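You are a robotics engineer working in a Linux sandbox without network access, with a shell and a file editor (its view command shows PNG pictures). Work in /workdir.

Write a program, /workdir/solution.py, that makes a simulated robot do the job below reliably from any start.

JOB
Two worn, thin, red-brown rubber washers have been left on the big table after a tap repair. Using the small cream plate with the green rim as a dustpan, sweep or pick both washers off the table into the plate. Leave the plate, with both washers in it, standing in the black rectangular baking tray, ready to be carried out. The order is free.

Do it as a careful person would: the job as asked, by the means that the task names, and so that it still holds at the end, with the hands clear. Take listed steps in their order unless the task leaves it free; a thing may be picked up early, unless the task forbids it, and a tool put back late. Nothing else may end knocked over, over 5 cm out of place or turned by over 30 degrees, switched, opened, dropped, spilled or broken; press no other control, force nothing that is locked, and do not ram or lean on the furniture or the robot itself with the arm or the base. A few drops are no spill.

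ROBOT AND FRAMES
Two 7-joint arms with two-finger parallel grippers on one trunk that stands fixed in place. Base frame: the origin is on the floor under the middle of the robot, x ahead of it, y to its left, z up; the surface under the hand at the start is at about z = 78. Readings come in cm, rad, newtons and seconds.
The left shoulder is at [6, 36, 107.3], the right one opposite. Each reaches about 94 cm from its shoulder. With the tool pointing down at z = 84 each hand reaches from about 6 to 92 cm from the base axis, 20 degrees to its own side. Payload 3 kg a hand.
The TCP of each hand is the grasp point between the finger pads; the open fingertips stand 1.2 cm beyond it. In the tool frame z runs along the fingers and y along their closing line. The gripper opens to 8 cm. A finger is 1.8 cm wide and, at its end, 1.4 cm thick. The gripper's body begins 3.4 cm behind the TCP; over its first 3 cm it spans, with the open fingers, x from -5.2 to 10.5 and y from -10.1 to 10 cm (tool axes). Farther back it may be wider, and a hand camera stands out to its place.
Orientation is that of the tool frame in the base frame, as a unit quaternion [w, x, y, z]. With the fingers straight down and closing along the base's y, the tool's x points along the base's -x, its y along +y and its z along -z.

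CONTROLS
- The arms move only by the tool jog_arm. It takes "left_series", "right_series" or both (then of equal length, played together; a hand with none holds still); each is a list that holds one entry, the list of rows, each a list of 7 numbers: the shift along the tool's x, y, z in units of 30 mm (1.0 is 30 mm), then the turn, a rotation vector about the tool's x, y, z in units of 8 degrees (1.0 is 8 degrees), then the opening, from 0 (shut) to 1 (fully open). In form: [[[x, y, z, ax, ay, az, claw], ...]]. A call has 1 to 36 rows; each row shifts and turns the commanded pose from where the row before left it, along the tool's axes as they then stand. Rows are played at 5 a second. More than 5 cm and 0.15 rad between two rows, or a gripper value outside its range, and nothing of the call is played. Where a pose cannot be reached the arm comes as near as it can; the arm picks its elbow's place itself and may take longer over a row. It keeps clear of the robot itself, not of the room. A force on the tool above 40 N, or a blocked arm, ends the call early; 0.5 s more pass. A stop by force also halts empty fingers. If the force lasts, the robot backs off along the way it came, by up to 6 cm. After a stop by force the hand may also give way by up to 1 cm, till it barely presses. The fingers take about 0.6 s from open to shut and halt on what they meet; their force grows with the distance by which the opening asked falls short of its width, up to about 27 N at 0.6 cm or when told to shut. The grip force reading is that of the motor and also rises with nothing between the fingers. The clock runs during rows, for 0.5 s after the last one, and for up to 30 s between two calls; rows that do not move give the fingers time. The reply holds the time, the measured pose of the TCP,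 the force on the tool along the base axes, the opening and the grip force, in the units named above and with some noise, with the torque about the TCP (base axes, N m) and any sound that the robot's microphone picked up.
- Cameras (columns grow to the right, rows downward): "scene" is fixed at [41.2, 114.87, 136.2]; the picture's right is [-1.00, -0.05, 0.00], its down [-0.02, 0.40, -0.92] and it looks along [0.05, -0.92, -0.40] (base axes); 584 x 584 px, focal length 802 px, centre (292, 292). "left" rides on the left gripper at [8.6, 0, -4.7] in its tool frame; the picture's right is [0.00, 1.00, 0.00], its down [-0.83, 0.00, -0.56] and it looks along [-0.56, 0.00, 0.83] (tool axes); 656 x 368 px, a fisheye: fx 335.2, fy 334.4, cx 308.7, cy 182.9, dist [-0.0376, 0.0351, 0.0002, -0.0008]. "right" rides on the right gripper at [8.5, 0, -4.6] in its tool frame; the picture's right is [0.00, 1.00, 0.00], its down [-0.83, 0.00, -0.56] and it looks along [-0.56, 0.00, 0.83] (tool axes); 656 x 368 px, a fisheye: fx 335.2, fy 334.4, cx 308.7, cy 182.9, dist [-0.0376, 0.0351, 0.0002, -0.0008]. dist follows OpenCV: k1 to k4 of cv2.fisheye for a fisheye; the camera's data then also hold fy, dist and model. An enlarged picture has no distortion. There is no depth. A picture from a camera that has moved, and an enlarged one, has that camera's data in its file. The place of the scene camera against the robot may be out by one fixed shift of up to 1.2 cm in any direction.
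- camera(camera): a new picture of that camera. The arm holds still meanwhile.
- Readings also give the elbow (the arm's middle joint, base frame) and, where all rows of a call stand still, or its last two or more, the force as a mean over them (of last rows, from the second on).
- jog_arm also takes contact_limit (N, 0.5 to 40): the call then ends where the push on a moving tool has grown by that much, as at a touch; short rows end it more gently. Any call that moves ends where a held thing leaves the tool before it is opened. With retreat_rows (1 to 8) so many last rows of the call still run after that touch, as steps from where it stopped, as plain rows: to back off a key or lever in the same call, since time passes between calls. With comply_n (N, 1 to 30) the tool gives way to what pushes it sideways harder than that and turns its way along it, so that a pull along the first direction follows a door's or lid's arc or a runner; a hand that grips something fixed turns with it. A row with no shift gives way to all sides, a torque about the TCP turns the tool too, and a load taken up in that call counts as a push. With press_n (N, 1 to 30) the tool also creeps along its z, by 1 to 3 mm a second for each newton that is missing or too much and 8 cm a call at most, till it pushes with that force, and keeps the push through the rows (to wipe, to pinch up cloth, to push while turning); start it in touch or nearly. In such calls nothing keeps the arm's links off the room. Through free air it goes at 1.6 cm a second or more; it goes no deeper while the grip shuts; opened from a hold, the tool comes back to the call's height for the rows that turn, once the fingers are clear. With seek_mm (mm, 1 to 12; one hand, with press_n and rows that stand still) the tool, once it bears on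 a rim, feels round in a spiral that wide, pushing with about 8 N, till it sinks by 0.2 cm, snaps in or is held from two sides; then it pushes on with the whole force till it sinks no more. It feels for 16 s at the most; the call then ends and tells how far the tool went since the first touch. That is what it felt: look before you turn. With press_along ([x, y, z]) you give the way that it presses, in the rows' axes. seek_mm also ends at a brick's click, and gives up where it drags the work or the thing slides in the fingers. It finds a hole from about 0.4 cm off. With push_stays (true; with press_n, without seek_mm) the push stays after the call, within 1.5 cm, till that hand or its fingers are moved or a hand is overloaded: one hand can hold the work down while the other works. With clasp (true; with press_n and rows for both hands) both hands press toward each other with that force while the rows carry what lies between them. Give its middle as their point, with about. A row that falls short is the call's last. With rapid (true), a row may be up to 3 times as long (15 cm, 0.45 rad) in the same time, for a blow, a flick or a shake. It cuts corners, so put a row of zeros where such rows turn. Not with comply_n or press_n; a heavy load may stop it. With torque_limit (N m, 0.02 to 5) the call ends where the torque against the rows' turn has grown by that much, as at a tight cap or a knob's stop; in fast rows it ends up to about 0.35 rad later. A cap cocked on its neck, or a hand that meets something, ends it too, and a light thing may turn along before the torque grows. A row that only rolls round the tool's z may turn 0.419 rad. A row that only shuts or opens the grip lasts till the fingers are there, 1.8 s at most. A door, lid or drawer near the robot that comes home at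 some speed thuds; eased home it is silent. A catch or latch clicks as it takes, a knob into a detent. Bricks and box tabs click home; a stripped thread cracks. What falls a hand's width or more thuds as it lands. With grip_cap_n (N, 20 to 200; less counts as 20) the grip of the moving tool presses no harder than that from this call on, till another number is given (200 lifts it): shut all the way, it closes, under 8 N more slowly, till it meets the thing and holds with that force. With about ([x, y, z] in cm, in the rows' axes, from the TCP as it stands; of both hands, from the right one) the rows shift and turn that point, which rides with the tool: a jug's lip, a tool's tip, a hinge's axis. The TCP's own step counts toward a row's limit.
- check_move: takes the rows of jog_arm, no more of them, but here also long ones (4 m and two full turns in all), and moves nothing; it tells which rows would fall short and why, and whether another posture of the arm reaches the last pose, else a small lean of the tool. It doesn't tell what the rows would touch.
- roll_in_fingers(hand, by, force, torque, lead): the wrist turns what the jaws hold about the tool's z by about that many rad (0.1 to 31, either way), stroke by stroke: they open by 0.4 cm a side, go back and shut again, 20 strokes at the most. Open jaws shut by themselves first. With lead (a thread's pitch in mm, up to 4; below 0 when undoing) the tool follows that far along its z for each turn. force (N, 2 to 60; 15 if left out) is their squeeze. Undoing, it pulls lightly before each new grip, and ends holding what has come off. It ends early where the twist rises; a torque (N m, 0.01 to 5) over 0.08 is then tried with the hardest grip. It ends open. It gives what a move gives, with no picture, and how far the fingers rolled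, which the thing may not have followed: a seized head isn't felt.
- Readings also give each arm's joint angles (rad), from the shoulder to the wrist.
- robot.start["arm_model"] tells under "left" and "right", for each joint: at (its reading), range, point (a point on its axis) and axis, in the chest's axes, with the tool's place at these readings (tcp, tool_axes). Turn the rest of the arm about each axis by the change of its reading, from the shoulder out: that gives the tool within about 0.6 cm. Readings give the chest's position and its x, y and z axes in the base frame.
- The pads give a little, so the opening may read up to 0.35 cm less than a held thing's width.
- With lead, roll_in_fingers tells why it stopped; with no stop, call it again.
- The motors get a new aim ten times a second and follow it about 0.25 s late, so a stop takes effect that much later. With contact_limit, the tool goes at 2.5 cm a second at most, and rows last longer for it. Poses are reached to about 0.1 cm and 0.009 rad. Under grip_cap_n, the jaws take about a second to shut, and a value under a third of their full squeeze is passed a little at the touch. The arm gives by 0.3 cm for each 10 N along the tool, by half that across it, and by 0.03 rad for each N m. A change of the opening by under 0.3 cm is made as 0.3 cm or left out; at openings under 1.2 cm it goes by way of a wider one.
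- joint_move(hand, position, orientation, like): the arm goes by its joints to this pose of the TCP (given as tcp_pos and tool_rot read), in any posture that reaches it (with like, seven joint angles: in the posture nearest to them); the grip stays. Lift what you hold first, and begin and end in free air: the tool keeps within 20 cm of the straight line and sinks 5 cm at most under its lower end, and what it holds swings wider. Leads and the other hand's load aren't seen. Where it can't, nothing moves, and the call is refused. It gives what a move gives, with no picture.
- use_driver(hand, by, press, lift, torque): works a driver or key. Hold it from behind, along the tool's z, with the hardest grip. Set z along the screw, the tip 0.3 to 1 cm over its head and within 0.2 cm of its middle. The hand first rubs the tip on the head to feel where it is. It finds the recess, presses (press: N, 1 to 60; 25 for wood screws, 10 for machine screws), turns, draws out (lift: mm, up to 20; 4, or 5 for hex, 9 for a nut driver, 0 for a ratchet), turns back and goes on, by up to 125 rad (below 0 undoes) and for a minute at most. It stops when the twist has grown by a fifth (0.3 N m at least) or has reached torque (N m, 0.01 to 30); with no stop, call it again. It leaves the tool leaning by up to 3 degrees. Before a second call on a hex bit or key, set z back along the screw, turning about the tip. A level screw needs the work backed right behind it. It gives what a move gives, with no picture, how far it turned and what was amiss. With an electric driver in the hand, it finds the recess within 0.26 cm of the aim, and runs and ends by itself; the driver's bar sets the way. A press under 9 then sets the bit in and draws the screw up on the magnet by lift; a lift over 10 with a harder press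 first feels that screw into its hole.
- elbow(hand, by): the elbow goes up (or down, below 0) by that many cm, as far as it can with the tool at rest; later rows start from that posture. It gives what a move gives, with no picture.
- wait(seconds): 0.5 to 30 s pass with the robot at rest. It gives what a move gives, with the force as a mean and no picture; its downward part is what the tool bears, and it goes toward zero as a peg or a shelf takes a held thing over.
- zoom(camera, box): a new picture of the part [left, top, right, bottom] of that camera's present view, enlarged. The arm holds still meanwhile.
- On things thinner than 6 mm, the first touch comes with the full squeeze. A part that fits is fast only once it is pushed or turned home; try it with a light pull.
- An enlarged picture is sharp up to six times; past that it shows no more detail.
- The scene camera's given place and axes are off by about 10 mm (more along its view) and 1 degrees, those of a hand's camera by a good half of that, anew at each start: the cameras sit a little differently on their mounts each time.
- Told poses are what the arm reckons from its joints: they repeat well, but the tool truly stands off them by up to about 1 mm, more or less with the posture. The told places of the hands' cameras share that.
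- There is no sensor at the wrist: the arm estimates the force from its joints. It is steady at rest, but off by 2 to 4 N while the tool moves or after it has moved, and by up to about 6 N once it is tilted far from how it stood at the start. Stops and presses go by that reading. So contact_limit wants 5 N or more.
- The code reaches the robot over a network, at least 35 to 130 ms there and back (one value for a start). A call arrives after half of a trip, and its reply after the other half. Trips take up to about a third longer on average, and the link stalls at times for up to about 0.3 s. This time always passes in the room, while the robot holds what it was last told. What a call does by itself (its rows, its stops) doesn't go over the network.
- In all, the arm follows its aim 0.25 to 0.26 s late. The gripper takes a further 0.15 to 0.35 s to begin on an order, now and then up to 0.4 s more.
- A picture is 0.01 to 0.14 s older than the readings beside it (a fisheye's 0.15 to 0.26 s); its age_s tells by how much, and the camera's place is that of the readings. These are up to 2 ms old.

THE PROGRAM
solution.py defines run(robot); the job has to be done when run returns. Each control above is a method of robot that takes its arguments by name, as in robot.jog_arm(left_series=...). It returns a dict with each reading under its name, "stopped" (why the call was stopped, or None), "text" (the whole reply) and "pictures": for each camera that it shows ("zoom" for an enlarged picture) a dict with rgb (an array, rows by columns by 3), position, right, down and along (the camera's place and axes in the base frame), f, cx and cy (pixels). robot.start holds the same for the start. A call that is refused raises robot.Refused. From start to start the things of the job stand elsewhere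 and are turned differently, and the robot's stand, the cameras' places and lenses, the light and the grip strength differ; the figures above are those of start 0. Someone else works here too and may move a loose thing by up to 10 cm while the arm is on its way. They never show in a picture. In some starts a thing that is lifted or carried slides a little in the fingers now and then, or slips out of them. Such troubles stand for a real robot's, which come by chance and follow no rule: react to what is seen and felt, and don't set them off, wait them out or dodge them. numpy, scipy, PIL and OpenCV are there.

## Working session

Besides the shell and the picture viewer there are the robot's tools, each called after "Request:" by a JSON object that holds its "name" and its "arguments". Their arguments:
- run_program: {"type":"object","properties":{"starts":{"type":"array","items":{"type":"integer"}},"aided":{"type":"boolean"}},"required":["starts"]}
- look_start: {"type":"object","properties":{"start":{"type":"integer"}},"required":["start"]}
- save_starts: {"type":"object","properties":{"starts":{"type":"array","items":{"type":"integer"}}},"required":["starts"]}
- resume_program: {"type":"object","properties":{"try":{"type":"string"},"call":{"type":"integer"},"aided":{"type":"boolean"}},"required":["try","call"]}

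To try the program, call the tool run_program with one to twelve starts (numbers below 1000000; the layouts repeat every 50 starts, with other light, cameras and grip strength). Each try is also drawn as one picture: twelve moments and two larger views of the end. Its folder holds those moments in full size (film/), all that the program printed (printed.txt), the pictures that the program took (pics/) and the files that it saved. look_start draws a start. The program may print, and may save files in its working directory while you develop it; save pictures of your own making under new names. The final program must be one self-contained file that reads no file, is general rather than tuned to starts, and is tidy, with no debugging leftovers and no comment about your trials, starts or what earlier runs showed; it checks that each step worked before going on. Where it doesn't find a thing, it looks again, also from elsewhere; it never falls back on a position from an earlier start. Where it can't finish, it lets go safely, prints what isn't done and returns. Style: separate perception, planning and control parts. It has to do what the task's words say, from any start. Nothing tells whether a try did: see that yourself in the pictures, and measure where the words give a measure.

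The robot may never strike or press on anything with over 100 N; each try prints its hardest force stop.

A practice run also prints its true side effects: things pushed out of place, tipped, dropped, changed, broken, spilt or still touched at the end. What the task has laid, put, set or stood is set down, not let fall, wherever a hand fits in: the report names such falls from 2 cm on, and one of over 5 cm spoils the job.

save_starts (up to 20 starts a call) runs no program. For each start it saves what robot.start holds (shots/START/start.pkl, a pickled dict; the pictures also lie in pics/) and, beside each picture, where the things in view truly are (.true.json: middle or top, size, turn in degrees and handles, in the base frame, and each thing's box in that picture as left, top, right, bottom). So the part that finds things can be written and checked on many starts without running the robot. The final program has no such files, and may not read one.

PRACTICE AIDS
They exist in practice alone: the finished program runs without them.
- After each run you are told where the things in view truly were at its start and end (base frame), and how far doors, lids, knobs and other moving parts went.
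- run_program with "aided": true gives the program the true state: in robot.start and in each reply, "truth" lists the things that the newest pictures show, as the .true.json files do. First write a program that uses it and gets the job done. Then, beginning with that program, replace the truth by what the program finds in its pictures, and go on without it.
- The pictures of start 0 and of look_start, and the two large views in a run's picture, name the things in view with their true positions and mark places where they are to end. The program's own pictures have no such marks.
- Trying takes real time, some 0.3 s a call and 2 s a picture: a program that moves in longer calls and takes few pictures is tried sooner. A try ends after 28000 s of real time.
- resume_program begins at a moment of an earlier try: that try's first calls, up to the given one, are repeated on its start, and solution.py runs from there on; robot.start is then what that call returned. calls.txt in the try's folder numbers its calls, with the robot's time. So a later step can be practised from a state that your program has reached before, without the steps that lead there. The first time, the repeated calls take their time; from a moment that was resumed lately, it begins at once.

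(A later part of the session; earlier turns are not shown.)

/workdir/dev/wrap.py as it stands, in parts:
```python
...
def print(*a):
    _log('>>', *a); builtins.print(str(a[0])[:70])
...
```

Request:
{"name": "run_program", "arguments": {"starts": [236,237,238,239,240,241,242,243,244,245,246,247], "aided": false}}

```text
start 236: the program ran to its end; ended at 283 s after 170 calls; force stops 0; side effects: none; picture: runs/050_start236/film.png
truly, at the start (base frame, cm): tap washer middle [53.8, 9.1, 78.1], turned 97.0 degrees; small plate middle [39.6, -24.3, 79.2], turned -39.0 degrees; tap washer middle [41.4, -1.4, 78.1], turned -106.0 degrees; baking tray middle [80.3, 13.4, 79.2], turned 36.0 degrees; empty carboy middle [72.4, -40.0, 103.0], turned 103.0 degrees; cork middle [65.7, -9.1, 79.2], turned 45.0 degrees; carboy cap middle [72.8, -41.7, 127.0], turned 45.0 degrees; glass stopper middle [86.0, -32.5, 84.7], turned 45.0 degrees; disc player plug middle [85.2, 42.1, 81.2], turned 45.0 degrees; toy drone middle [94.3, -27.1, 79.5], turned 49.0 degrees
truly, at the end (base frame, cm): tap washer middle [82.5, 13.1, 79.0], turned 117.0 degrees; small plate middle [80.5, 13.5, 79.6], turned 13.0 degrees; tap washer middle [80.9, 16.1, 79.0], turned -115.0 degrees; baking tray middle [80.3, 13.4, 79.2], turned 36.0 degrees; cork middle [65.7, -9.1, 79.2], turned 45.0 degrees; disc player plug middle [85.2, 42.1, 81.2], turned 45.0 degrees; wrapped sweet middle [102.3, -4.7, 80.8], turned -97.0 degrees; wrapped sweet middle [106.3, 1.8, 80.8], turned -147.0 degrees; wrapped sweet middle [103.9, -1.2, 79.2], turned -122.0 degrees; wrapped sweet middle [106.4, -3.1, 82.4], turned -143.0 degrees; disc player cord middle [94.0, 50.9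, 89.5]; wrapped sweet middle [107.0, -2.7, 80.8], turned -125.0 degrees; wrapped sweet middle [103.1, -8.5, 79.2], turned -73.0 degrees; wrapped sweet middle [107.4, -2.1, 79.2], turned -134.0 degrees
Done: the plate stands in the tray with both washers in it.

start 237: the program ran to its end; ended at 344 s after 209 calls; force stops 0; side effects: none; picture: runs/050_start237/film.png
truly, at the start (base frame, cm): tap washer middle [66.8, 2.7, 78.1], turned 178.0 degrees; small plate middle [36.7, -10.1, 79.2], turned -150.0 degrees; tap washer middle [61.5, -3.0, 78.1], turned -15.0 degrees; baking tray middle [82.9, 17.0, 79.2], turned -61.0 degrees; empty carboy middle [76.0, -36.4, 103.0], turned 103.0 degrees; cork middle [69.2, -5.6, 79.2], turned 45.0 degrees; glass stopper middle [89.5, -29.0, 84.7], turned 45.0 degrees; toy drone middle [97.8, -23.6, 79.5], turned 49.0 degrees; disc player plug middle [88.8, 45.6, 81.2], turned 45.0 degrees
truly, at the end (base frame, cm): tap washer middle [83.4, 14.2, 79.0], turned -85.0 degrees; small plate middle [81.8, 18.6, 79.6], turned -72.0 degrees; tap washer middle [85.3, 15.6, 79.0], turned 52.0 degrees; baking tray middle [82.9, 17.0, 79.2], turned -61.0 degrees; cork middle [69.2, -5.6, 79.2], turned 45.0 degrees; disc player plug middle [88.8, 45.6, 81.2], turned 45.0 degrees; disc player cord middle [97.5, 54.4, 89.5]; wrapped sweet middle [105.8, -1.2, 80.8], turned -97.0 degrees; wrapped sweet middle [109.9, 5.3, 80.8], turned -147.0 degrees; wrapped sweet middle [107.4, 2.3, 79.2], turned -122.0 degrees
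Setback: the plate has slid in the fingers.
Done: the plate stands in the tray with both washers in it.

start 238: the program ran to its end; ended at 525 s after 290 calls; force stops 0; side effects: none; picture: runs/050_start238/film.png
truly, at the start (base frame, cm): tap washer middle [63.4, 0.6, 78.1], turned 84.0 degrees; small plate middle [40.0, -24.8, 79.2], turned -38.0 degrees; tap washer middle [64.3, -13.9, 78.1], turned -60.0 degrees; baking tray middle [72.1, 17.3, 79.2], turned -33.0 degrees; empty carboy middle [72.4, -40.0, 103.0], turned 103.0 degrees; cork middle [65.7, -9.1, 79.2], turned 45.0 degrees; glass stopper middle [86.0, -32.5, 84.7], turned 45.0 degrees; disc player plug middle [85.2, 42.1, 81.2], turned 45.0 degrees
truly, at the end (base frame, cm): tap washer middle [72.9, 14.7, 79.0], turned 121.0 degrees; small plate middle [72.5, 17.7, 79.6], turned 72.0 degrees; tap washer middle [75.1, 13.9, 79.0], turned 43.0 degrees; baking tray middle [72.5, 17.7, 79.2], turned -34.0 degrees; disc player plug middle [85.2, 42.1, 81.2], turned 45.0 degrees; cork middle [65.7, -9.1, 79.2], turned 45.0 degrees; disc player cord middle [94.0, 50.9, 89.5]
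Setback: the plate has slid in the fingers.
Setback: the plate has slid in the fingers.
Setback: the plate has slid in the fingers.
Done: the plate stands in the tray with both washers in it.

start 239: the program ran to its end; ended at 263 s after 166 calls; force stops 0; side effects: none; picture: runs/050_start239/film.png
truly, at the start (base frame, cm): tap washer middle [54.4, 8.3, 78.1], turned 119.0 degrees; small plate middle [38.3, -15.4, 79.2], turned 168.0 degrees; tap washer middle [56.6, 2.7, 78.1], turned 133.0 degrees; baking tray middle [74.3, 15.2, 79.2], turned -36.0 degrees; empty carboy middle [72.4, -40.0, 103.0], turned 103.0 degrees; cork middle [65.7, -9.1, 79.2], turned 45.0 degrees; disc player plug middle [85.2, 42.1, 81.2], turned 45.0 degrees; glass stopper middle [86.0, -32.5, 84.7], turned 45.0 degrees; disc player cord middle [94.0, 50.9, 89.5]
truly, at the end (base frame, cm): tap washer middle [75.3, 18.3, 79.0], turned 154.0 degrees; small plate middle [74.4, 15.2, 79.6], turned -162.0 degrees; tap washer middle [76.8, 15.0, 79.0], turned 139.0 degrees; baking tray middle [74.3, 15.2, 79.2], turned -36.0 degrees; cork middle [65.7, -9.1, 79.2], turned 45.0 degrees; disc player plug middle [85.2, 42.1, 81.2], turned 45.0 degrees; disc player cord middle [94.0, 50.9, 89.5]
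Done: the plate stands in the tray with both washers in it.

start 240: the program ran to its end; ended at 270 s after 172 calls; force stops 0; side effects: none; picture: runs/050_start240/film.png
truly, at the start (base frame, cm): tap washer middle [64.4, 15.5, 78.1], turned -103.0 degrees; small plate middle [43.7, -15.6, 79.2], turned 132.0 degrees; tap washer middle [47.0, 10.7, 78.1], turned -60.0 degrees; baking tray middle [85.6, 20.2, 79.2], turned 140.0 degrees; empty carboy middle [76.0, -36.4, 103.0], turned 103.0 degrees; cork middle [69.2, -5.6, 79.2], turned 45.0 degrees; glass stopper middle [89.5, -29.0, 84.7], turned 45.0 degrees; toy drone middle [97.8, -23.6, 79.5], turned 49.0 degrees
truly, at the end (base frame, cm): tap washer middle [87.7, 19.7, 79.0], turned -57.0 degrees; small plate middle [85.7, 20.3, 79.6], turned 134.0 degrees; tap washer middle [86.5, 22.6, 79.0], turned -79.0 degrees; baking tray middle [85.6, 20.2, 79.2], turned 140.0 degrees; disc player plug middle [88.8, 45.6, 81.2], turned 45.0 degrees; cork middle [69.2, -5.6, 79.2], turned 45.0 degrees; disc player cord middle [97.5, 54.4, 89.5]; wrapped sweet middle [109.9, 5.3, 80.8], turned -147.0 degrees; wrapped sweet middle [105.8, -1.2, 80.8], turned -97.0 degrees; wrapped sweet middle [107.4, 2.3, 79.2], turned -122.0 degrees; wrapped sweet middle [109.9, 0.4, 82.4], turned -143.0 degrees; wrapped sweet middle [110.6, 0.9, 80.8], turned -125.0 degrees; wrapped sweet middle [110.9, 1.5, 79.2], turned -134.0 degrees; wrapped sweet middle [113.6, 6.2, 79.2], turned -172.0 degrees
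Done: the plate stands in the tray with both washers in it.

start 241: the program ran to its end; ended at 337 s after 204 calls; force stops 0; side effects: none; picture: runs/050_start241/film.png
truly, at the start (base frame, cm): tap washer middle [62.9, -0.1, 78.1], turned 174.0 degrees; small plate middle [41.1, -25.3, 79.2], turned -67.0 degrees; tap washer middle [50.8, -5.5, 78.1], turned -99.0 degrees; baking tray middle [72.8, 19.6, 79.2], turned -20.0 degrees; empty carboy middle [72.4, -40.0, 103.0], turned 103.0 degrees; cork middle [65.7, -9.1, 79.2], turned 45.0 degrees; glass stopper middle [86.0, -32.5, 84.7], turned 45.0 degrees; disc player plug middle [85.2, 42.1, 81.2], turned 45.0 degrees
truly, at the end (base frame, cm): tap washer middle [77.4, 19.8, 79.0], turned 172.0 degrees; small plate middle [72.8, 19.9, 79.6], turned -29.0 degrees; tap washer middle [76.7, 22.5, 79.0], turned -114.0 degrees; baking tray middle [72.8, 19.6, 79.2], turned -20.0 degrees; disc player plug middle [85.2, 42.1, 81.2], turned 45.0 degrees; cork middle [65.7, -9.1, 79.2], turned 45.0 degrees; disc player cord middle [94.0, 50.9, 89.5]
Setback: the plate has slid in the fingers.
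Done: the plate stands in the tray with both washers in it.

start 242: the program ran to its end; ended at 531 s after 305 calls; force stops 0; side effects: none; picture: runs/050_start242/film.png
truly, at the start (base frame, cm): tap washer middle [45.5, 0.3, 78.1], turned 23.0 degrees; small plate middle [44.5, -27.4, 79.2], turned -24.0 degrees; tap washer middle [32.9, -6.3, 78.1], turned -140.0 degrees; baking tray middle [51.0, 23.0, 79.2], turned 90.0 degrees; empty carboy middle [84.5, -22.0, 103.0], turned 148.0 degrees; cork middle [57.9, -5.0, 79.2], turned 90.0 degrees; disc player plug middle [35.5, 45.0, 81.2], turned 90.0 degrees; wrapped sweet middle [78.9, 31.5, 80.8], turned -102.0 degrees; wrapped sweet middle [80.6, 24.0, 80.8], turned -52.0 degrees; wrapped sweet middle [79.3, 27.7, 79.2], turned -77.0 degrees; disc player cord middle [35.5, 57.4, 89.5]; wrapped sweet middle [82.4, 28.1, 82.4], turned -98.0 degrees; wrapped sweet middle [82.5, 28.8, 80.8], turned -80.0 degrees; wrapped sweet middle [82.4, 29.5, 79.2], turned -89.0 degrees; wrapped sweet middle [80.9, 34.8, 79.2], turned -127.0 degrees
truly, at the end (base frame, cm): tap washer middle [46.6, 20.3, 79.0], turned 84.0 degrees; small plate middle [50.4, 22.9, 79.6], turned -6.0 degrees; tap washer middle [48.4, 18.8, 79.0], turned -108.0 degrees; baking tray middle [51.0, 23.0, 79.2], turned 90.0 degrees; disc player plug middle [35.5, 45.0, 81.2], turned 90.0 degrees; disc player cord middle [35.6, 57.9, 89.6]; cork middle [57.9, -5.0, 79.2], turned 90.0 degrees; wrapped sweet middle [78.9, 31.5, 80.8], turned -102.0 degrees; wrapped sweet middle [79.3, 27.7, 79.2], turned -77.0 degrees; wrapped sweet middle [80.6, 24.0, 80.8], turned -52.0 degrees; wrapped sweet middle [82.4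, 28.1, 82.4], turned -98.0 degrees; wrapped sweet middle [82.5, 28.8, 80.8], turned -80.0 degrees; wrapped sweet middle [80.9, 34.8, 79.2], turned -127.0 degrees
Setback: the plate has slid in the fingers.
Setback: the plate has slid in the fingers.
Setback: the tray seems to have moved.
Done: the plate stands in the tray with both washers in it.

start 243: the program ran to its end; ended at 271 s after 167 calls; force stops 0; side effects: none; picture: runs/050_start243/film.png
truly, at the start (base frame, cm): tap washer middle [56.0, 6.2, 78.1], turned -87.0 degrees; small plate middle [38.3, -15.4, 79.2], turned 151.0 degrees; tap washer middle [50.5, 7.8, 78.1], turned 56.0 degrees; baking tray middle [73.7, 17.7, 79.2], turned 119.0 degrees; cork middle [65.7, -9.1, 79.2], turned 45.0 degrees; empty carboy middle [72.4, -40.0, 103.0], turned 103.0 degrees; disc player plug middle [85.2, 42.1, 81.2], turned 45.0 degrees
truly, at the end (base frame, cm): tap washer middle [70.9, 17.7, 79.0], turned -42.0 degrees; small plate middle [73.4, 17.7, 79.6], turned 165.0 degrees; tap washer middle [72.5, 13.6, 79.0], turned 44.0 degrees; baking tray middle [73.7, 17.7, 79.2], turned 119.0 degrees; disc player plug middle [85.2, 42.1, 81.2], turned 45.0 degrees; cork middle [65.7, -9.1, 79.2], turned 45.0 degrees; disc player cord middle [94.0, 50.9, 89.5]
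Done: the plate stands in the tray with both washers in it.

start 244: the program ran to its end; ended at 261 s after 169 calls; force stops 0; side effects: none; picture: runs/050_start244/film.png
truly, at the start (base frame, cm): tap washer middle [55.2, 7.7, 78.1], turned 37.0 degrees; small plate middle [40.4, -18.8, 79.2], turned -62.0 degrees; tap washer middle [57.1, -9.8, 78.1], turned -98.0 degrees; baking tray middle [74.5, 21.7, 79.2], turned -127.0 degrees; cork middle [65.7, -9.1, 79.2], turned 45.0 degrees; empty carboy middle [72.4, -40.0, 103.0], turned 103.0 degrees; glass stopper middle [86.0, -32.5, 84.7], turned 45.0 degrees
truly, at the end (base frame, cm): tap washer middle [76.5, 22.3, 79.0], turned 71.0 degrees; small plate middle [74.4, 22.1, 79.6], turned -41.0 degrees; tap washer middle [74.5, 24.5, 79.0], turned -92.0 degrees; baking tray middle [74.5, 21.7, 79.2], turned -127.0 degrees; disc player plug middle [85.2, 42.1, 81.2], turned 45.0 degrees; cork middle [65.7, -9.1, 79.2], turned 45.0 degrees; disc player cord middle [94.0, 50.9, 89.5]
Done: the plate stands in the tray with both washers in it.

start 245: the program ran to its end; ended at 250 s after 163 calls; force stops 0; side effects: none; picture: runs/050_start245/film.png
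truly, at the start (base frame, cm): tap washer middle [60.2, 2.4, 78.1], turned 61.0 degrees; small plate middle [47.2, -16.3, 79.2], turned 171.0 degrees; tap washer middle [46.7, 12.0, 78.1], turned 68.0 degrees; baking tray middle [73.9, 17.3, 79.2], turned -25.0 degrees; cork middle [65.7, -9.1, 79.2], turned 45.0 degrees; empty carboy middle [72.4, -40.0, 103.0], turned 103.0 degrees; glass stopper middle [86.0, -32.5, 84.7], turned 45.0 degrees; disc player plug middle [85.2, 42.1, 81.2], turned 45.0 degrees; toy drone middle [94.3, -27.1, 79.5], turned 49.0 degrees; disc player cord middle [94.0, 50.9, 89.5]
truly, at the end (base frame, cm): tap washer middle [76.8, 21.6, 79.0], turned 57.0 degrees; small plate middle [74.0, 17.9, 79.6], turned 180.0 degrees; tap washer middle [78.5, 18.9, 79.0], turned 94.0 degrees; baking tray middle [73.9, 17.3, 79.2], turned -25.0 degrees; disc player plug middle [85.2, 42.1, 81.2], turned 45.0 degrees; cork middle [65.7, -9.1, 79.2], turned 45.0 degrees; disc player cord middle [94.0, 50.9, 89.5]
Done: the plate stands in the tray with both washers in it.

start 246: the program ran to its end; ended at 323 s after 195 calls; force stops 0; side effects: none; picture: runs/050_start246/film.png
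truly, at the start (base frame, cm): tap washer middle [63.4, 16.2, 78.1], turned -17.0 degrees; small plate middle [43.7, -8.4, 79.2], turned -42.0 degrees; tap washer middle [59.0, 17.3, 78.1], turned -141.0 degrees; baking tray middle [83.9, 10.4, 79.2], turned 49.0 degrees; cork middle [65.7, -9.1, 79.2], turned 45.0 degrees; empty carboy middle [72.4, -40.0, 103.0], turned 103.0 degrees; glass stopper middle [86.0, -32.5, 84.7], turned 45.0 degrees; disc player plug middle [85.2, 42.1, 81.2], turned 45.0 degrees
truly, at the end (base frame, cm): tap washer middle [88.3, 12.2, 79.0], turned -79.0 degrees; small plate middle [83.8, 10.9, 79.6], turned -45.0 degrees; tap washer middle [88.4, 9.9, 79.0], turned -178.0 degrees; baking tray middle [83.9, 10.4, 79.2], turned 49.0 degrees; cork middle [65.7, -9.1, 79.2], turned 45.0 degrees; disc player plug middle [85.2, 42.1, 81.2], turned 45.0 degrees; wrapped sweet middle [102.3, -4.7, 80.8], turned -97.0 degrees; wrapped sweet middle [106.3, 1.8, 80.8], turned -147.0 degrees; wrapped sweet middle [103.9, -1.2, 79.2], turned -122.0 degrees; wrapped sweet middle [106.4, -3.1, 82.4], turned -143.0 degrees; wrapped sweet middle [107.0, -2.7, 80.8], turned -125.0 degrees; wrapped sweet middle [103.1, -8.5, 79.2], turned -73.0 degrees; wrapped sweet middle [107.4, -2.1, 79.2], turned -134.0 degrees; wrapped sweet middle [110.1, 2.7, 79.2], turned -172.0 degrees; wrapped sweet middle [104.8, -11.9, 80.8], turned -43.0 degrees; wrapped sweet middle [111.0, -5.7, 82.4], turned -129.0 degrees
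Setback: the plate has slid in the fingers.
Done: the plate stands in the tray with both washers in it.

start 247: the program ran to its end; ended at 265 s after 169 calls; force stops 0; side effects: none; picture: runs/050_start247/film.png
truly, at the start (base frame, cm): tap washer middle [32.0, 41.0, 78.1], turned 90.0 degrees; small plate middle [33.6, 12.3, 79.2], turned -62.0 degrees; tap washer middle [43.5, 38.7, 78.1], turned -28.0 degrees; baking tray middle [49.3, 59.5, 79.2], turned -91.0 degrees; cork middle [52.9, 35.0, 79.2], turned 90.0 degrees; empty carboy middle [79.5, 18.0, 103.0], turned 148.0 degrees; wrapped sweet middle [75.6, 64.0, 80.8], turned -52.0 degrees; wrapped sweet middle [74.3, 67.7, 79.2], turned -77.0 degrees; wrapped sweet middle [73.9, 71.5, 80.8], turned -102.0 degrees; wrapped sweet middle [77.4, 68.1, 82.4], turned -98.0 degrees; disc player plug middle [30.5, 85.0, 81.2], turned 90.0 degrees; wrapped sweet middle [78.8, 62.0, 79.2], turned -28.0 degrees; wrapped sweet middle [77.5, 68.8, 80.8], turned -80.0 degrees; wrapped sweet middle [77.4, 69.5, 79.2], turned -89.0 degrees; wrapped sweet middle [82.5, 60.7, 80.8], turned 2.0 degrees; wrapped sweet middle [75.9, 74.8, 79.2], turned -127.0 degrees
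truly, at the end (base frame, cm): tap washer middle [45.8, 58.3, 79.0], turned 80.0 degrees; small plate middle [48.7, 59.3, 79.6], turned -56.0 degrees; tap washer middle [48.0, 54.7, 79.0], turned -5.0 degrees; baking tray middle [49.3, 59.5, 79.2], turned -91.0 degrees; cork middle [52.9, 35.0, 79.2], turned 90.0 degrees; disc player plug middle [30.5, 85.0, 81.2], turned 90.0 degrees; wrapped sweet middle [75.6, 64.0, 80.8], turned -52.0 degrees; wrapped sweet middle [74.3, 67.7, 79.2], turned -77.0 degrees; wrapped sweet middle [73.9, 71.5, 80.8], turned -102.0 degrees; wrapped sweet middle [77.4, 68.1, 82.4], turned -98.0 degrees; wrapped sweet middle [77.5, 68.8, 80.8], turned -80.0 degrees; wrapped sweet middle [78.8, 62.0, 79.2], turned -28.0 degrees; wrapped sweet middle [77.4, 69.5, 79.2], turned -89.0 degrees; wrapped sweet middle [75.9, 74.8, 79.2], turned -127.0 degrees
Done: the plate stands in the tray with both washers in it.
```

View /workdir/runs/050_start242/film.png

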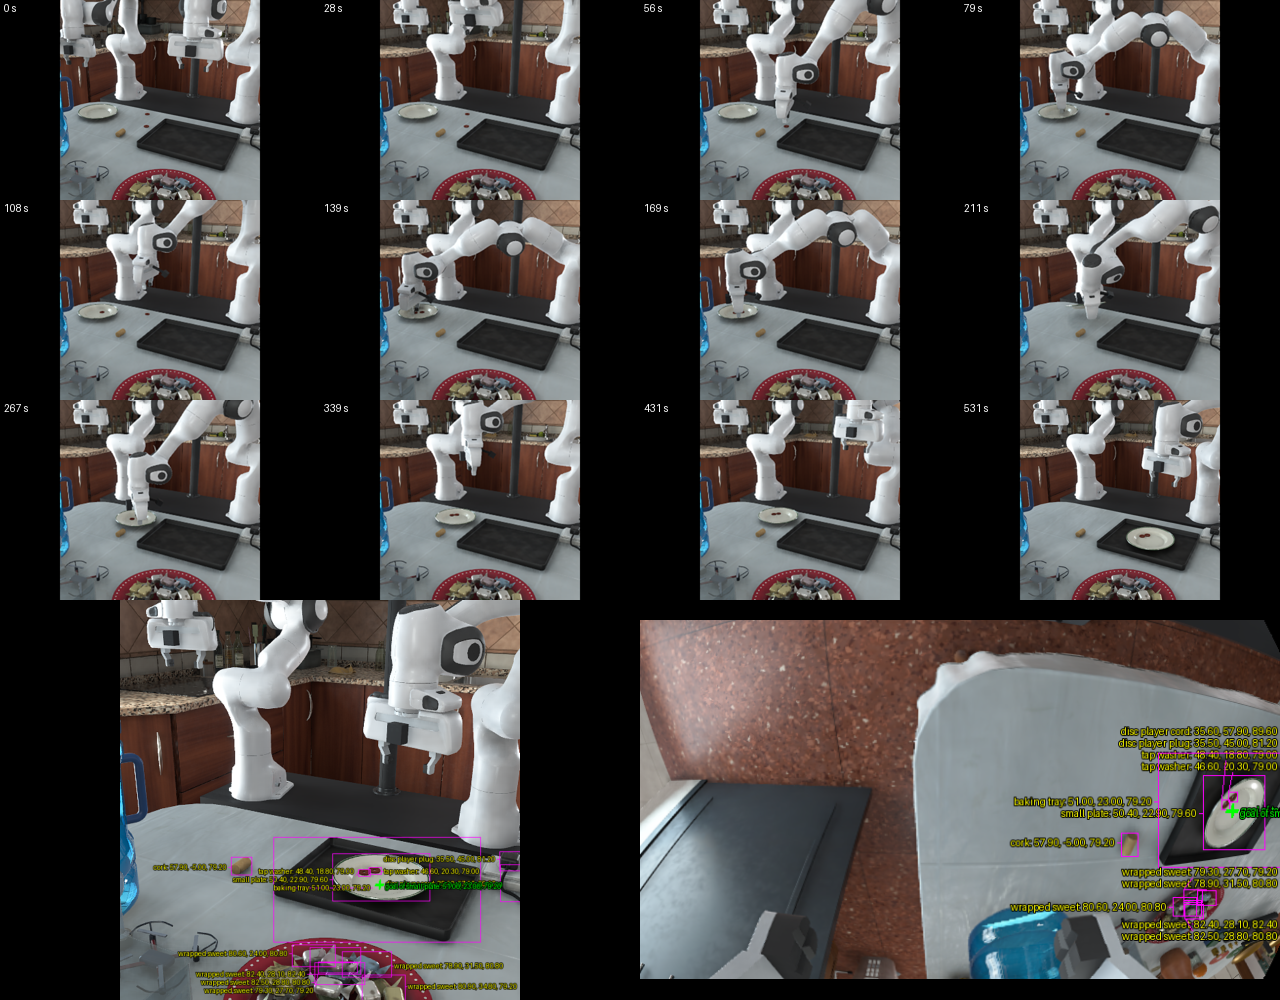

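```bash
cd /workdir && md5sum solution.py dev/final_candidate_3.py
```

```text
36bed9f9e3d628954f55ebe9c5b6e39b  solution.py
36bed9f9e3d628954f55ebe9c5b6e39b  dev/final_candidate_3.py
```

```bash
cd /workdir; md5sum solution.py dev/final_candidate_3.py; wc -l solution.py; python -c "import ast;ast.parse(open('solution.py').read());print('ok')"; ls -d */ | head -30
```

```text
36bed9f9e3d628954f55ebe9c5b6e39b  solution.py
36bed9f9e3d628954f55ebe9c5b6e39b  dev/final_candidate_3.py
1523 solution.py
ok
__pycache__/
dev/
pics/
runs/
shots/
src/
src_015/
src_017/
src_024/
src_028/
src_032/
src_040/
src_041/
src_050/
start0/
```

```bash
cd /workdir; cat dev/brief.py
```

```text
import sys,re,glob,ast
# one line per event
for r in sorted(glob.glob(f'runs/{sys.argv[1]}_*'),key=lambda r:int(r.split('start')[1])):
    ev=[];last={};hold=False
    for l in open(r+'/log.txt'):
        n=l.split()[0] if l.strip() else ''
        if l.startswith('>>'): ev.append(l[3:].strip().replace('Setback: ','SB:').replace('stopped in row ','r').replace('(left hand): ','')[:48]); continue
        if not n.isdigit(): ev.append(l.strip()[:150]); continue
        who=l.split()[1]
        if '!!' in l and 'every row is in reach' not in l and not ('feel_down' in who and 'changed by as much' in l): ev.append(f"!{n}:{who.split('/')[-2] if '/' in who else who}:"+re.sub(r'stopped in row \d+ \(left hand\): ','',l.split('!!')[1].strip())[:32])
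        for k in ('plate','tray','cork','carboy','washer'):
            m=re.findall(k+r'\(([-\d.]+),([-\d.]+),([-\d.]+)\)',l)
            if not m: continue
            P=[tuple(map(float,x)) for x in m]
            if k in last and len(P)==len(last[k]):
                d=max(min(((a[0]-b[0])**2+(a[1]-b[1])**2)**.5 for b in last[k]) for a in P)
                busy=any(w in who for w in ('carry_plate','hook_plate','feel_way','put_plate','drag_plate','move_plate/move')) and k in('plate','washer') or ('fetch_washer' in who and 'travel' not in who and k=='washer')
                if d>0.7 and not busy: ev.append(f"{n}:{k} moved {d:.1f} in {who.split('/')[0]}")
            last[k]=P
    print(r[5:],'; '.join(ev))
```

Request:
{"name": "run_program", "arguments": {"starts": [248,249,271,273,274,297,321,323,324,250,251,252]}}

```text
start 248: the program ran to its end; ended at 272 s after 172 calls; force stops 0; side effects: none; picture: runs/051_start248/film.png
truly, at the start (base frame, cm): tap washer middle [67.5, 2.5, 78.1], turned -33.0 degrees; small plate middle [46.3, -25.3, 79.2], turned -81.0 degrees; tap washer middle [50.1, 8.7, 78.1], turned -104.0 degrees; baking tray middle [81.1, 15.5, 79.2], turned 152.0 degrees; empty carboy middle [79.5, -40.0, 103.0], turned 103.0 degrees; cork middle [72.8, -9.1, 79.2], turned 45.0 degrees; glass stopper middle [93.0, -32.5, 84.7], turned 45.0 degrees
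truly, at the end (base frame, cm): tap washer middle [85.5, 17.1, 79.0], turned 18.0 degrees; small plate middle [81.1, 15.9, 79.6], turned -32.0 degrees; tap washer middle [83.8, 19.6, 79.0], turned -94.0 degrees; baking tray middle [81.1, 15.5, 79.2], turned 152.0 degrees; cork middle [72.8, -9.1, 79.2], turned 45.0 degrees; disc player plug middle [92.3, 42.1, 81.2], turned 45.0 degrees; disc player cord middle [101.1, 50.9, 89.5]
Done: the plate stands in the tray with both washers in it.

start 249: the program ran to its end; ended at 285 s after 174 calls; force stops 0; side effects: none; picture: runs/051_start249/film.png
truly, at the start (base frame, cm): tap washer middle [56.9, 7.9, 78.1], turned -150.0 degrees; small plate middle [40.4, -25.7, 79.2], turned 148.0 degrees; tap washer middle [51.3, 10.8, 78.1], turned 159.0 degrees; baking tray middle [78.0, 17.9, 79.2], turned -130.0 degrees; empty carboy middle [72.4, -40.0, 103.0], turned 103.0 degrees; cork middle [65.7, -9.1, 79.2], turned 45.0 degrees; glass stopper middle [86.0, -32.5, 84.7], turned 45.0 degrees; disc player plug middle [85.2, 42.1, 81.2], turned 45.0 degrees
truly, at the end (base frame, cm): tap washer middle [78.6, 21.2, 79.0], turned -106.0 degrees; small plate middle [78.3, 18.3, 79.6], turned -146.0 degrees; tap washer middle [80.9, 19.0, 79.0], turned 174.0 degrees; baking tray middle [78.0, 17.9, 79.2], turned -130.0 degrees; disc player plug middle [85.2, 42.1, 81.2], turned 45.0 degrees; cork middle [65.7, -9.1, 79.2], turned 45.0 degrees; disc player cord middle [94.0, 50.9, 89.5]; wrapped sweet middle [106.3, 1.8, 80.8], turned -147.0 degrees
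Done: the plate stands in the tray with both washers in it.

start 271: the program ran to its end; ended at 414 s after 246 calls; force stops 0; side effects: none; picture: runs/051_start271/film.png
truly, at the start (base frame, cm): tap washer middle [34.5, 39.5, 78.1], turned -87.0 degrees; small plate middle [49.5, 5.9, 79.2], turned -94.0 degrees; tap washer middle [31.3, 23.9, 78.1], turned -66.0 degrees; baking tray middle [43.5, 58.5, 79.2], turned 10.0 degrees; empty carboy middle [79.5, 18.0, 103.0], turned 148.0 degrees; cork middle [52.9, 35.0, 79.2], turned 90.0 degrees; glass stopper middle [83.8, 32.8, 84.7], turned 90.0 degrees
truly, at the end (base frame, cm): tap washer middle [42.0, 63.3, 79.0], turned 9.0 degrees; small plate middle [43.0, 58.8, 79.6], turned 1.0 degrees; tap washer middle [39.9, 62.3, 79.0], turned 9.0 degrees; baking tray middle [43.5, 58.5, 79.2], turned 10.0 degrees; cork middle [52.9, 35.0, 79.2], turned 90.0 degrees; disc player plug middle [30.5, 85.0, 81.2], turned 90.0 degrees; disc player cord middle [30.4, 97.4, 89.5]
Setback: the plate has slid in the fingers.
Setback: the plate has slid in the fingers.
Setback: the plate has slid in the fingers.
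Done: the plate stands in the tray with both washers in it.

start 273: the program ran to its end; ended at 290 s after 177 calls; force stops 0; side effects: none; picture: runs/051_start273/film.png
truly, at the start (base frame, cm): tap washer middle [37.6, 39.6, 78.1], turned 90.0 degrees; small plate middle [45.0, 5.4, 79.2], turned -61.0 degrees; tap washer middle [37.0, 31.8, 78.1], turned 176.0 degrees; baking tray middle [38.2, 59.8, 79.2], turned -17.0 degrees; empty carboy middle [79.5, 18.0, 103.0], turned 148.0 degrees; cork middle [52.9, 35.0, 79.2], turned 90.0 degrees; disc player plug middle [30.5, 85.0, 81.2], turned 90.0 degrees
truly, at the end (base frame, cm): tap washer middle [39.2, 57.8, 79.0], turned 58.0 degrees; small plate middle [37.6, 59.6, 79.6], turned -48.0 degrees; tap washer middle [35.7, 56.2, 79.0], turned -136.0 degrees; baking tray middle [38.2, 59.8, 79.2], turned -17.0 degrees; disc player plug middle [30.5, 85.0, 81.2], turned 90.0 degrees; cork middle [52.9, 35.0, 79.2], turned 90.0 degrees; disc player cord middle [30.5, 97.4, 89.5]
Done: the plate stands in the tray with both washers in it.

start 274: the program ran to its end; ended at 275 s after 172 calls; force stops 0; side effects: none; picture: runs/051_start274/film.png
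truly, at the start (base frame, cm): tap washer middle [36.9, 42.4, 78.1], turned 2.0 degrees; small plate middle [32.8, 20.9, 79.2], turned 112.0 degrees; tap washer middle [47.0, 33.5, 78.1], turned -175.0 degrees; baking tray middle [53.5, 62.1, 79.2], turned -92.0 degrees; cork middle [52.9, 35.0, 79.2], turned 90.0 degrees; disc player plug middle [30.5, 85.0, 81.2], turned 90.0 degrees; wrapped sweet middle [75.6, 64.0, 80.8], turned -52.0 degrees; wrapped sweet middle [74.3, 67.6, 79.2], turned -77.0 degrees; wrapped sweet middle [73.9, 71.4, 80.8], turned -102.0 degrees; wrapped sweet middle [77.4, 68.0, 82.4], turned -98.0 degrees; empty carboy middle [79.5, 18.0, 103.0], turned 148.0 degrees; wrapped sweet middle [78.9, 61.9, 79.2], turned -28.0 degrees; wrapped sweet middle [77.5, 68.8, 80.8], turned -80.0 degrees; wrapped sweet middle [77.4, 69.5, 79.2], turned -89.0 degrees
truly, at the end (base frame, cm): tap washer middle [49.2, 61.8, 79.0], turned -16.0 degrees; small plate middle [52.6, 62.1, 79.6], turned 112.0 degrees; tap washer middle [52.1, 59.2, 79.0], turned 142.0 degrees; baking tray middle [53.5, 62.1, 79.2], turned -92.0 degrees; cork middle [52.9, 35.0, 79.2], turned 90.0 degrees; wrapped sweet middle [75.6, 64.0, 80.8], turned -52.0 degrees; disc player plug middle [30.5, 85.0, 81.2], turned 90.0 degrees; wrapped sweet middle [73.9, 71.4, 80.8], turned -102.0 degrees; wrapped sweet middle [74.3, 67.6, 79.2], turned -77.0 degrees; wrapped sweet middle [77.4, 68.0, 82.4], turned -98.0 degrees; wrapped sweet middle [77.5, 68.8, 80.8], turned -80.0 degrees; wrapped sweet middle [78.9, 61.9, 79.2], turned -28.0 degrees; wrapped sweet middle [77.4, 69.5, 79.2], turned -89.0 degrees; wrapped sweet middle [75.9, 74.7, 79.2], turned -127.0 degrees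; wrapped sweet middle [82.5, 60.7, 80.8], turned 2.0 degrees; wrapped sweet middle [82.5, 69.5, 82.4], turned -84.0 degrees
Done: the plate stands in the tray with both washers in it.

start 297: the program ran to its end; ended at 267 s after 169 calls; force stops 0; side effects: none; picture: runs/051_start297/film.png
truly, at the start (base frame, cm): tap washer middle [32.0, 41.0, 78.1], turned 90.0 degrees; small plate middle [33.6, 12.3, 79.2], turned -62.0 degrees; tap washer middle [43.5, 38.7, 78.1], turned -28.0 degrees; baking tray middle [49.3, 59.5, 79.2], turned -91.0 degrees; cork middle [52.9, 35.0, 79.2], turned 90.0 degrees; empty carboy middle [79.5, 18.0, 103.0], turned 148.0 degrees
truly, at the end (base frame, cm): tap washer middle [46.5, 58.9, 79.0], turned 88.0 degrees; small plate middle [49.1, 59.3, 79.6], turned -42.0 degrees; tap washer middle [49.8, 57.3, 79.0], turned -3.0 degrees; baking tray middle [49.3, 59.5, 79.2], turned -91.0 degrees; cork middle [52.9, 35.0, 79.2], turned 90.0 degrees; disc player plug middle [30.5, 85.0, 81.2], turned 90.0 degrees; wrapped sweet middle [75.6, 64.0, 80.8], turned -52.0 degrees; wrapped sweet middle [74.3, 67.6, 79.2], turned -77.0 degrees; wrapped sweet middle [73.9, 71.4, 80.8], turned -102.0 degrees; wrapped sweet middle [77.4, 68.0, 82.4], turned -98.0 degrees; wrapped sweet middle [77.5, 68.8, 80.8], turned -80.0 degrees; wrapped sweet middle [78.9, 61.9, 79.2], turned -28.0 degrees; wrapped sweet middle [77.4, 69.5, 79.2], turned -89.0 degrees; wrapped sweet middle [75.9, 74.7, 79.2], turned -127.0 degrees; disc player cord middle [30.5, 97.4, 89.5]
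Done: the plate stands in the tray with both washers in it.

start 321: the program ran to its end; ended at 628 s after 350 calls; force stops 0; side effects: none; picture: runs/051_start321/film.png
truly, at the start (base frame, cm): tap washer middle [34.5, 39.5, 78.1], turned -87.0 degrees; small plate middle [49.5, 5.9, 79.2], turned -94.0 degrees; tap washer middle [31.3, 23.9, 78.1], turned -66.0 degrees; baking tray middle [43.5, 58.5, 79.2], turned 10.0 degrees; empty carboy middle [79.5, 18.0, 103.0], turned 148.0 degrees; cork middle [52.9, 35.0, 79.2], turned 90.0 degrees
truly, at the end (base frame, cm): tap washer middle [41.8, 54.0, 79.0], turned 31.0 degrees; small plate middle [42.8, 58.5, 79.6], turned -98.0 degrees; tap washer middle [44.2, 54.1, 79.0], turned -129.0 degrees; baking tray middle [43.5, 58.5, 79.2], turned 10.0 degrees; cork middle [52.9, 35.0, 79.2], turned 90.0 degrees; disc player plug middle [30.5, 85.0, 81.2], turned 90.0 degrees; wrapped sweet middle [75.6, 64.0, 80.8], turned -52.0 degrees; disc player cord middle [30.4, 97.4, 89.5]
Setback: the plate has slid in the fingers.
Setback: the plate has slid in the fingers.
Setback: the plate has slid in the fingers.
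Setback: the plate has slid in the fingers.
Setback: the plate has slid in the fingers.
Done: the plate stands in the tray with both washers in it.

start 323: the program ran to its end; ended at 281 s after 177 calls; force stops 0; side effects: none; picture: runs/051_start323/film.png
truly, at the start (base frame, cm): tap washer middle [37.6, 39.6, 78.1], turned 90.0 degrees; small plate middle [45.0, 5.4, 79.2], turned -61.0 degrees; tap washer middle [37.0, 31.8, 78.1], turned 176.0 degrees; baking tray middle [38.2, 59.8, 79.2], turned -17.0 degrees; cork middle [52.9, 35.0, 79.2], turned 90.0 degrees; empty carboy middle [79.5, 18.0, 103.0], turned 148.0 degrees; wrapped sweet middle [75.6, 64.0, 80.8], turned -52.0 degrees; wrapped sweet middle [74.3, 67.6, 79.2], turned -77.0 degrees; disc player plug middle [30.5, 85.0, 81.2], turned 90.0 degrees; wrapped sweet middle [73.9, 71.4, 80.8], turned -102.0 degrees; wrapped sweet middle [77.4, 68.0, 82.4], turned -98.0 degrees; wrapped sweet middle [78.9, 61.9, 79.2], turned -28.0 degrees; wrapped sweet middle [77.5, 68.8, 80.8], turned -80.0 degrees; wrapped sweet middle [77.4, 69.5, 79.2], turned -89.0 degrees; wrapped sweet middle [82.5, 60.7, 80.8], turned 2.0 degrees
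truly, at the end (base frame, cm): tap washer middle [35.7, 58.0, 79.0], turned 124.0 degrees; small plate middle [37.9, 59.4, 79.6], turned -49.0 degrees; tap washer middle [39.4, 58.1, 79.0], turned 157.0 degrees; baking tray middle [38.2, 59.8, 79.2], turned -17.0 degrees; disc player plug middle [30.5, 85.0, 81.2], turned 90.0 degrees; cork middle [52.9, 35.0, 79.2], turned 90.0 degrees; disc player cord middle [30.5, 97.4, 89.5]
Done: the plate stands in the tray with both washers in it.

start 324: the program ran to its end; ended at 342 s after 211 calls; force stops 0; side effects: none; picture: runs/051_start324/film.png
truly, at the start (base frame, cm): tap washer middle [36.9, 42.4, 78.1], turned 2.0 degrees; small plate middle [32.8, 20.9, 79.2], turned 112.0 degrees; tap washer middle [47.0, 33.5, 78.1], turned -175.0 degrees; baking tray middle [53.5, 62.1, 79.2], turned -92.0 degrees; cork middle [52.9, 35.0, 79.2], turned 90.0 degrees; disc player plug middle [30.5, 85.0, 81.2], turned 90.0 degrees; empty carboy middle [79.5, 18.0, 103.0], turned 148.0 degrees; disc player cord middle [30.5, 97.4, 89.5]; wrapped sweet middle [75.6, 64.0, 80.8], turned -52.0 degrees
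truly, at the end (base frame, cm): tap washer middle [51.7, 57.6, 79.0], turned 18.0 degrees; small plate middle [53.0, 62.0, 79.6], turned 157.0 degrees; tap washer middle [54.1, 57.5, 79.0], turned -170.0 degrees; baking tray middle [53.5, 62.1, 79.2], turned -91.0 degrees; cork middle [52.9, 35.0, 79.2], turned 90.0 degrees; wrapped sweet middle [75.6, 64.0, 80.8], turned -52.0 degrees; wrapped sweet middle [73.9, 71.4, 80.8], turned -102.0 degrees; wrapped sweet middle [74.3, 67.6, 79.2], turned -77.0 degrees; disc player plug middle [30.5, 85.0, 81.2], turned 90.0 degrees; wrapped sweet middle [77.4, 68.0, 82.4], turned -98.0 degrees; wrapped sweet middle [77.5, 68.8, 80.8], turned -80.0 degrees; wrapped sweet middle [78.9, 61.9, 79.2], turned -28.0 degrees; wrapped sweet middle [77.4, 69.5, 79.2], turned -89.0 degrees; wrapped sweet middle [75.9, 74.7, 79.2], turned -127.0 degrees; wrapped sweet middle [82.5, 60.7, 80.8], turned 2.0 degrees; wrapped sweet middle [82.5, 69.5, 82.4], turned -84.0 degrees
Setback: the plate has slid in the fingers.
Done: the plate stands in the tray with both washers in it.

start 250: the program ran to its end; ended at 284 s after 172 calls; force stops 0; side effects: none; picture: runs/051_start250/film.png
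truly, at the start (base frame, cm): tap washer middle [57.6, 4.8, 78.1], turned -25.0 degrees; small plate middle [37.0, -21.6, 79.2], turned -133.0 degrees; tap washer middle [63.8, -14.4, 78.1], turned 45.0 degrees; baking tray middle [73.0, 16.0, 79.2], turned -53.0 degrees; empty carboy middle [72.4, -40.0, 103.0], turned 103.0 degrees; cork middle [65.7, -9.1, 79.2], turned 45.0 degrees; disc player plug middle [85.2, 42.1, 81.2], turned 45.0 degrees; glass stopper middle [86.0, -32.5, 84.7], turned 45.0 degrees
truly, at the end (base frame, cm): tap washer middle [71.1, 11.2, 79.0], turned -9.0 degrees; small plate middle [72.5, 15.6, 79.6], turned -117.0 degrees; tap washer middle [68.6, 13.0, 79.0], turned 108.0 degrees; baking tray middle [73.0, 16.0, 79.2], turned -53.0 degrees; cork middle [65.7, -9.1, 79.2], turned 45.0 degrees; disc player plug middle [85.2, 42.1, 81.2], turned 45.0 degrees
Done: the plate stands in the tray with both washers in it.

start 251: the program ran to its end; ended at 328 s after 198 calls; force stops 0; side effects: none; picture: runs/051_start251/film.png
truly, at the start (base frame, cm): tap washer middle [67.8, 3.9, 78.1], turned -120.0 degrees; small plate middle [48.9, -21.7, 79.2], turned 176.0 degrees; tap washer middle [54.5, -2.6, 78.1], turned -39.0 degrees; baking tray middle [81.1, 13.6, 79.2], turned 136.0 degrees; empty carboy middle [79.5, -40.0, 103.0], turned 103.0 degrees; cork middle [72.8, -9.1, 79.2], turned 45.0 degrees; glass stopper middle [93.0, -32.5, 84.7], turned 45.0 degrees; disc player plug middle [92.3, 42.1, 81.2], turned 45.0 degrees
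truly, at the end (base frame, cm): tap washer middle [84.8, 16.5, 79.0], turned -63.0 degrees; small plate middle [81.0, 13.8, 79.6], turned -162.0 degrees; tap washer middle [85.6, 14.0, 79.0], turned -65.0 degrees; baking tray middle [81.1, 13.6, 79.2], turned 136.0 degrees; cork middle [72.8, -9.1, 79.2], turned 45.0 degrees; disc player plug middle [92.3, 42.1, 81.2], turned 45.0 degrees
Setback: the plate has slid in the fingers.
Done: the plate stands in the tray with both washers in it.

start 252: the program ran to its end; ended at 272 s after 166 calls; force stops 0; side effects: none; picture: runs/051_start252/film.png
truly, at the start (base frame, cm): tap washer middle [62.2, 8.6, 78.1], turned -32.0 degrees; small plate middle [52.2, -19.8, 79.2], turned -54.0 degrees; tap washer middle [47.0, 2.7, 78.1], turned 149.0 degrees; baking tray middle [82.4, 15.8, 79.2], turned 126.0 degrees; cork middle [69.2, -12.7, 79.2], turned 45.0 degrees; disc player plug middle [88.7, 38.5, 81.2], turned 45.0 degrees; empty carboy middle [76.0, -43.5, 103.0], turned 103.0 degrees; disc player cord middle [97.5, 47.3, 89.5]; glass stopper middle [89.5, -36.1, 84.7], turned 45.0 degrees
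truly, at the end (base frame, cm): tap washer middle [85.7, 14.1, 79.0], turned -45.0 degrees; small plate middle [82.6, 15.7, 79.6], turned -72.0 degrees; tap washer middle [86.2, 17.7, 79.0], turned 126.0 degrees; baking tray middle [82.4, 15.8, 79.2], turned 126.0 degrees; disc player plug middle [88.7, 38.5, 81.2], turned 45.0 degrees; cork middle [69.2, -12.7, 79.2], turned 45.0 degrees; disc player cord middle [97.5, 47.3, 89.5]; wrapped sweet middle [109.9, -1.7, 80.8], turned -147.0 degrees
Done: the plate stands in the tray with both washers in it.
```

```bash
cd /workdir; md5sum solution.py dev/final_candidate_3.py
python - <<'E'
import numpy as np
# start: washer1, washer2, plate, tray at end, tray at start (true places as reported)
D={248:[(85.5,17.1),(83.8,19.6),(81.1,15.9),(81.1,15.5),(81.1,15.5)],
249:[(78.6,21.2),(80.9,19.0),(78.3,18.3),(78.0,17.9),(78.0,17.9)],
271:[(42.0,63.3),(39.9,62.3),(43.0,58.8),(43.5,58.5),(43.5,58.5)],
273:[(39.2,57.8),(35.7,56.2),(37.6,59.6),(38.2,59.8),(38.2,59.8)],
274:[(49.2,61.8),(52.1,59.2),(52.6,62.1),(53.5,62.1),(53.5,62.1)],
297:[(46.5,58.9),(49.8,57.3),(49.1,59.3),(49.3,59.5),(49.3,59.5)],
321:[(41.8,54.0),(44.2,54.1),(42.8,58.5),(43.5,58.5),(43.5,58.5)],
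323:[(35.7,58.0),(39.4,58.1),(37.9,59.4),(38.2,59.8),(38.2,59.8)],
324:[(51.7,57.6),(54.1,57.5),(53.0,62.0),(53.5,62.1),(53.5,62.1)],
250:[(71.1,11.2),(68.6,13.0),(72.5,15.6),(73.0,16.0),(73.0,16.0)],
251:[(84.8,16.5),(85.6,14.0),(81.0,13.8),(81.1,13.6),(81.1,13.6)],
252:[(85.7,14.1),(86.2,17.7),(82.6,15.7),(82.4,15.8),(82.4,15.8)]}
for s,v in D.items():
    a,b,p,t,t0=map(np.array,v); n=np.linalg.norm
    print(s,'washers from plate middle %.1f %.1f  plate from tray middle %.1f  tray moved %.1f'%(n(a-p),n(b-p),n(p-t),n(t-t0)))
E
echo; for r in runs/050_* runs/051_*; do echo "$r slid=$(grep -c 'has slid' $r/printed.txt) other=$(grep Setback $r/printed.txt | grep -vc 'has slid') $(tail -1 $r/printed.txt | cut -c1-30)"; done
```

```text
36bed9f9e3d628954f55ebe9c5b6e39b  solution.py
36bed9f9e3d628954f55ebe9c5b6e39b  dev/final_candidate_3.py
248 washers from plate middle 4.6 4.6  plate from tray middle 0.4  tray moved 0.0
249 washers from plate middle 2.9 2.7  plate from tray middle 0.5  tray moved 0.0
271 washers from plate middle 4.6 4.7  plate from tray middle 0.6  tray moved 0.0
273 washers from plate middle 2.4 3.9  plate from tray middle 0.6  tray moved 0.0
274 washers from plate middle 3.4 2.9  plate from tray middle 0.9  tray moved 0.0
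297 washers from plate middle 2.6 2.1  plate from tray middle 0.3  tray moved 0.0
321 washers from plate middle 4.6 4.6  plate from tray middle 0.7  tray moved 0.0
323 washers from plate middle 2.6 2.0  plate from tray middle 0.5  tray moved 0.0
324 washers from plate middle 4.6 4.6  plate from tray middle 0.5  tray moved 0.0
250 washers from plate middle 4.6 4.7  plate from tray middle 0.6  tray moved 0.0
251 washers from plate middle 4.7 4.6  plate from tray middle 0.2  tray moved 0.0
252 washers from plate middle 3.5 4.1  plate from tray middle 0.2  tray moved 0.0

runs/050_start236 slid=0 other=0 Done: the plate stands in the 
runs/050_start237 slid=1 other=0 Done: the plate stands in the 
runs/050_start238 slid=3 other=0 Done: the plate stands in the 
runs/050_start239 slid=0 other=0 Done: the plate stands in the 
runs/050_start240 slid=0 other=0 Done: the plate stands in the 
runs/050_start241 slid=1 other=0 Done: the plate stands in the 
runs/050_start242 slid=2 other=1 Done: the plate stands in the 
runs/050_start243 slid=0 other=0 Done: the plate stands in the 
runs/050_start244 slid=0 other=0 Done: the plate stands in the 
runs/050_start245 slid=0 other=0 Done: the plate stands in the 
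runs/050_start246 slid=1 other=0 Done: the plate stands in the 
runs/050_start247 slid=0 other=0 Done: the plate stands in the 
runs/051_start248 slid=0 other=0 Done: the plate stands in the 
runs/051_start249 slid=0 other=0 Done: the plate stands in the 
runs/051_start250 slid=0 other=0 Done: the plate stands in the 
runs/051_start251 slid=1 other=0 Done: the plate stands in the 
runs/051_start252 slid=0 other=0 Done: the plate stands in the 
runs/051_start271 slid=3 other=0 Done: the plate stands in the 
runs/051_start273 slid=0 other=0 Done: the plate stands in the 
runs/051_start274 slid=0 other=0 Done: the plate stands in the 
runs/051_start297 slid=0 other=0 Done: the plate stands in the 
runs/051_start321 slid=5 other=0 Done: the plate stands in the 
runs/051_start323 slid=0 other=0 Done: the plate stands in the 
runs/051_start324 slid=1 other=0 Done: the plate stands in the 
```

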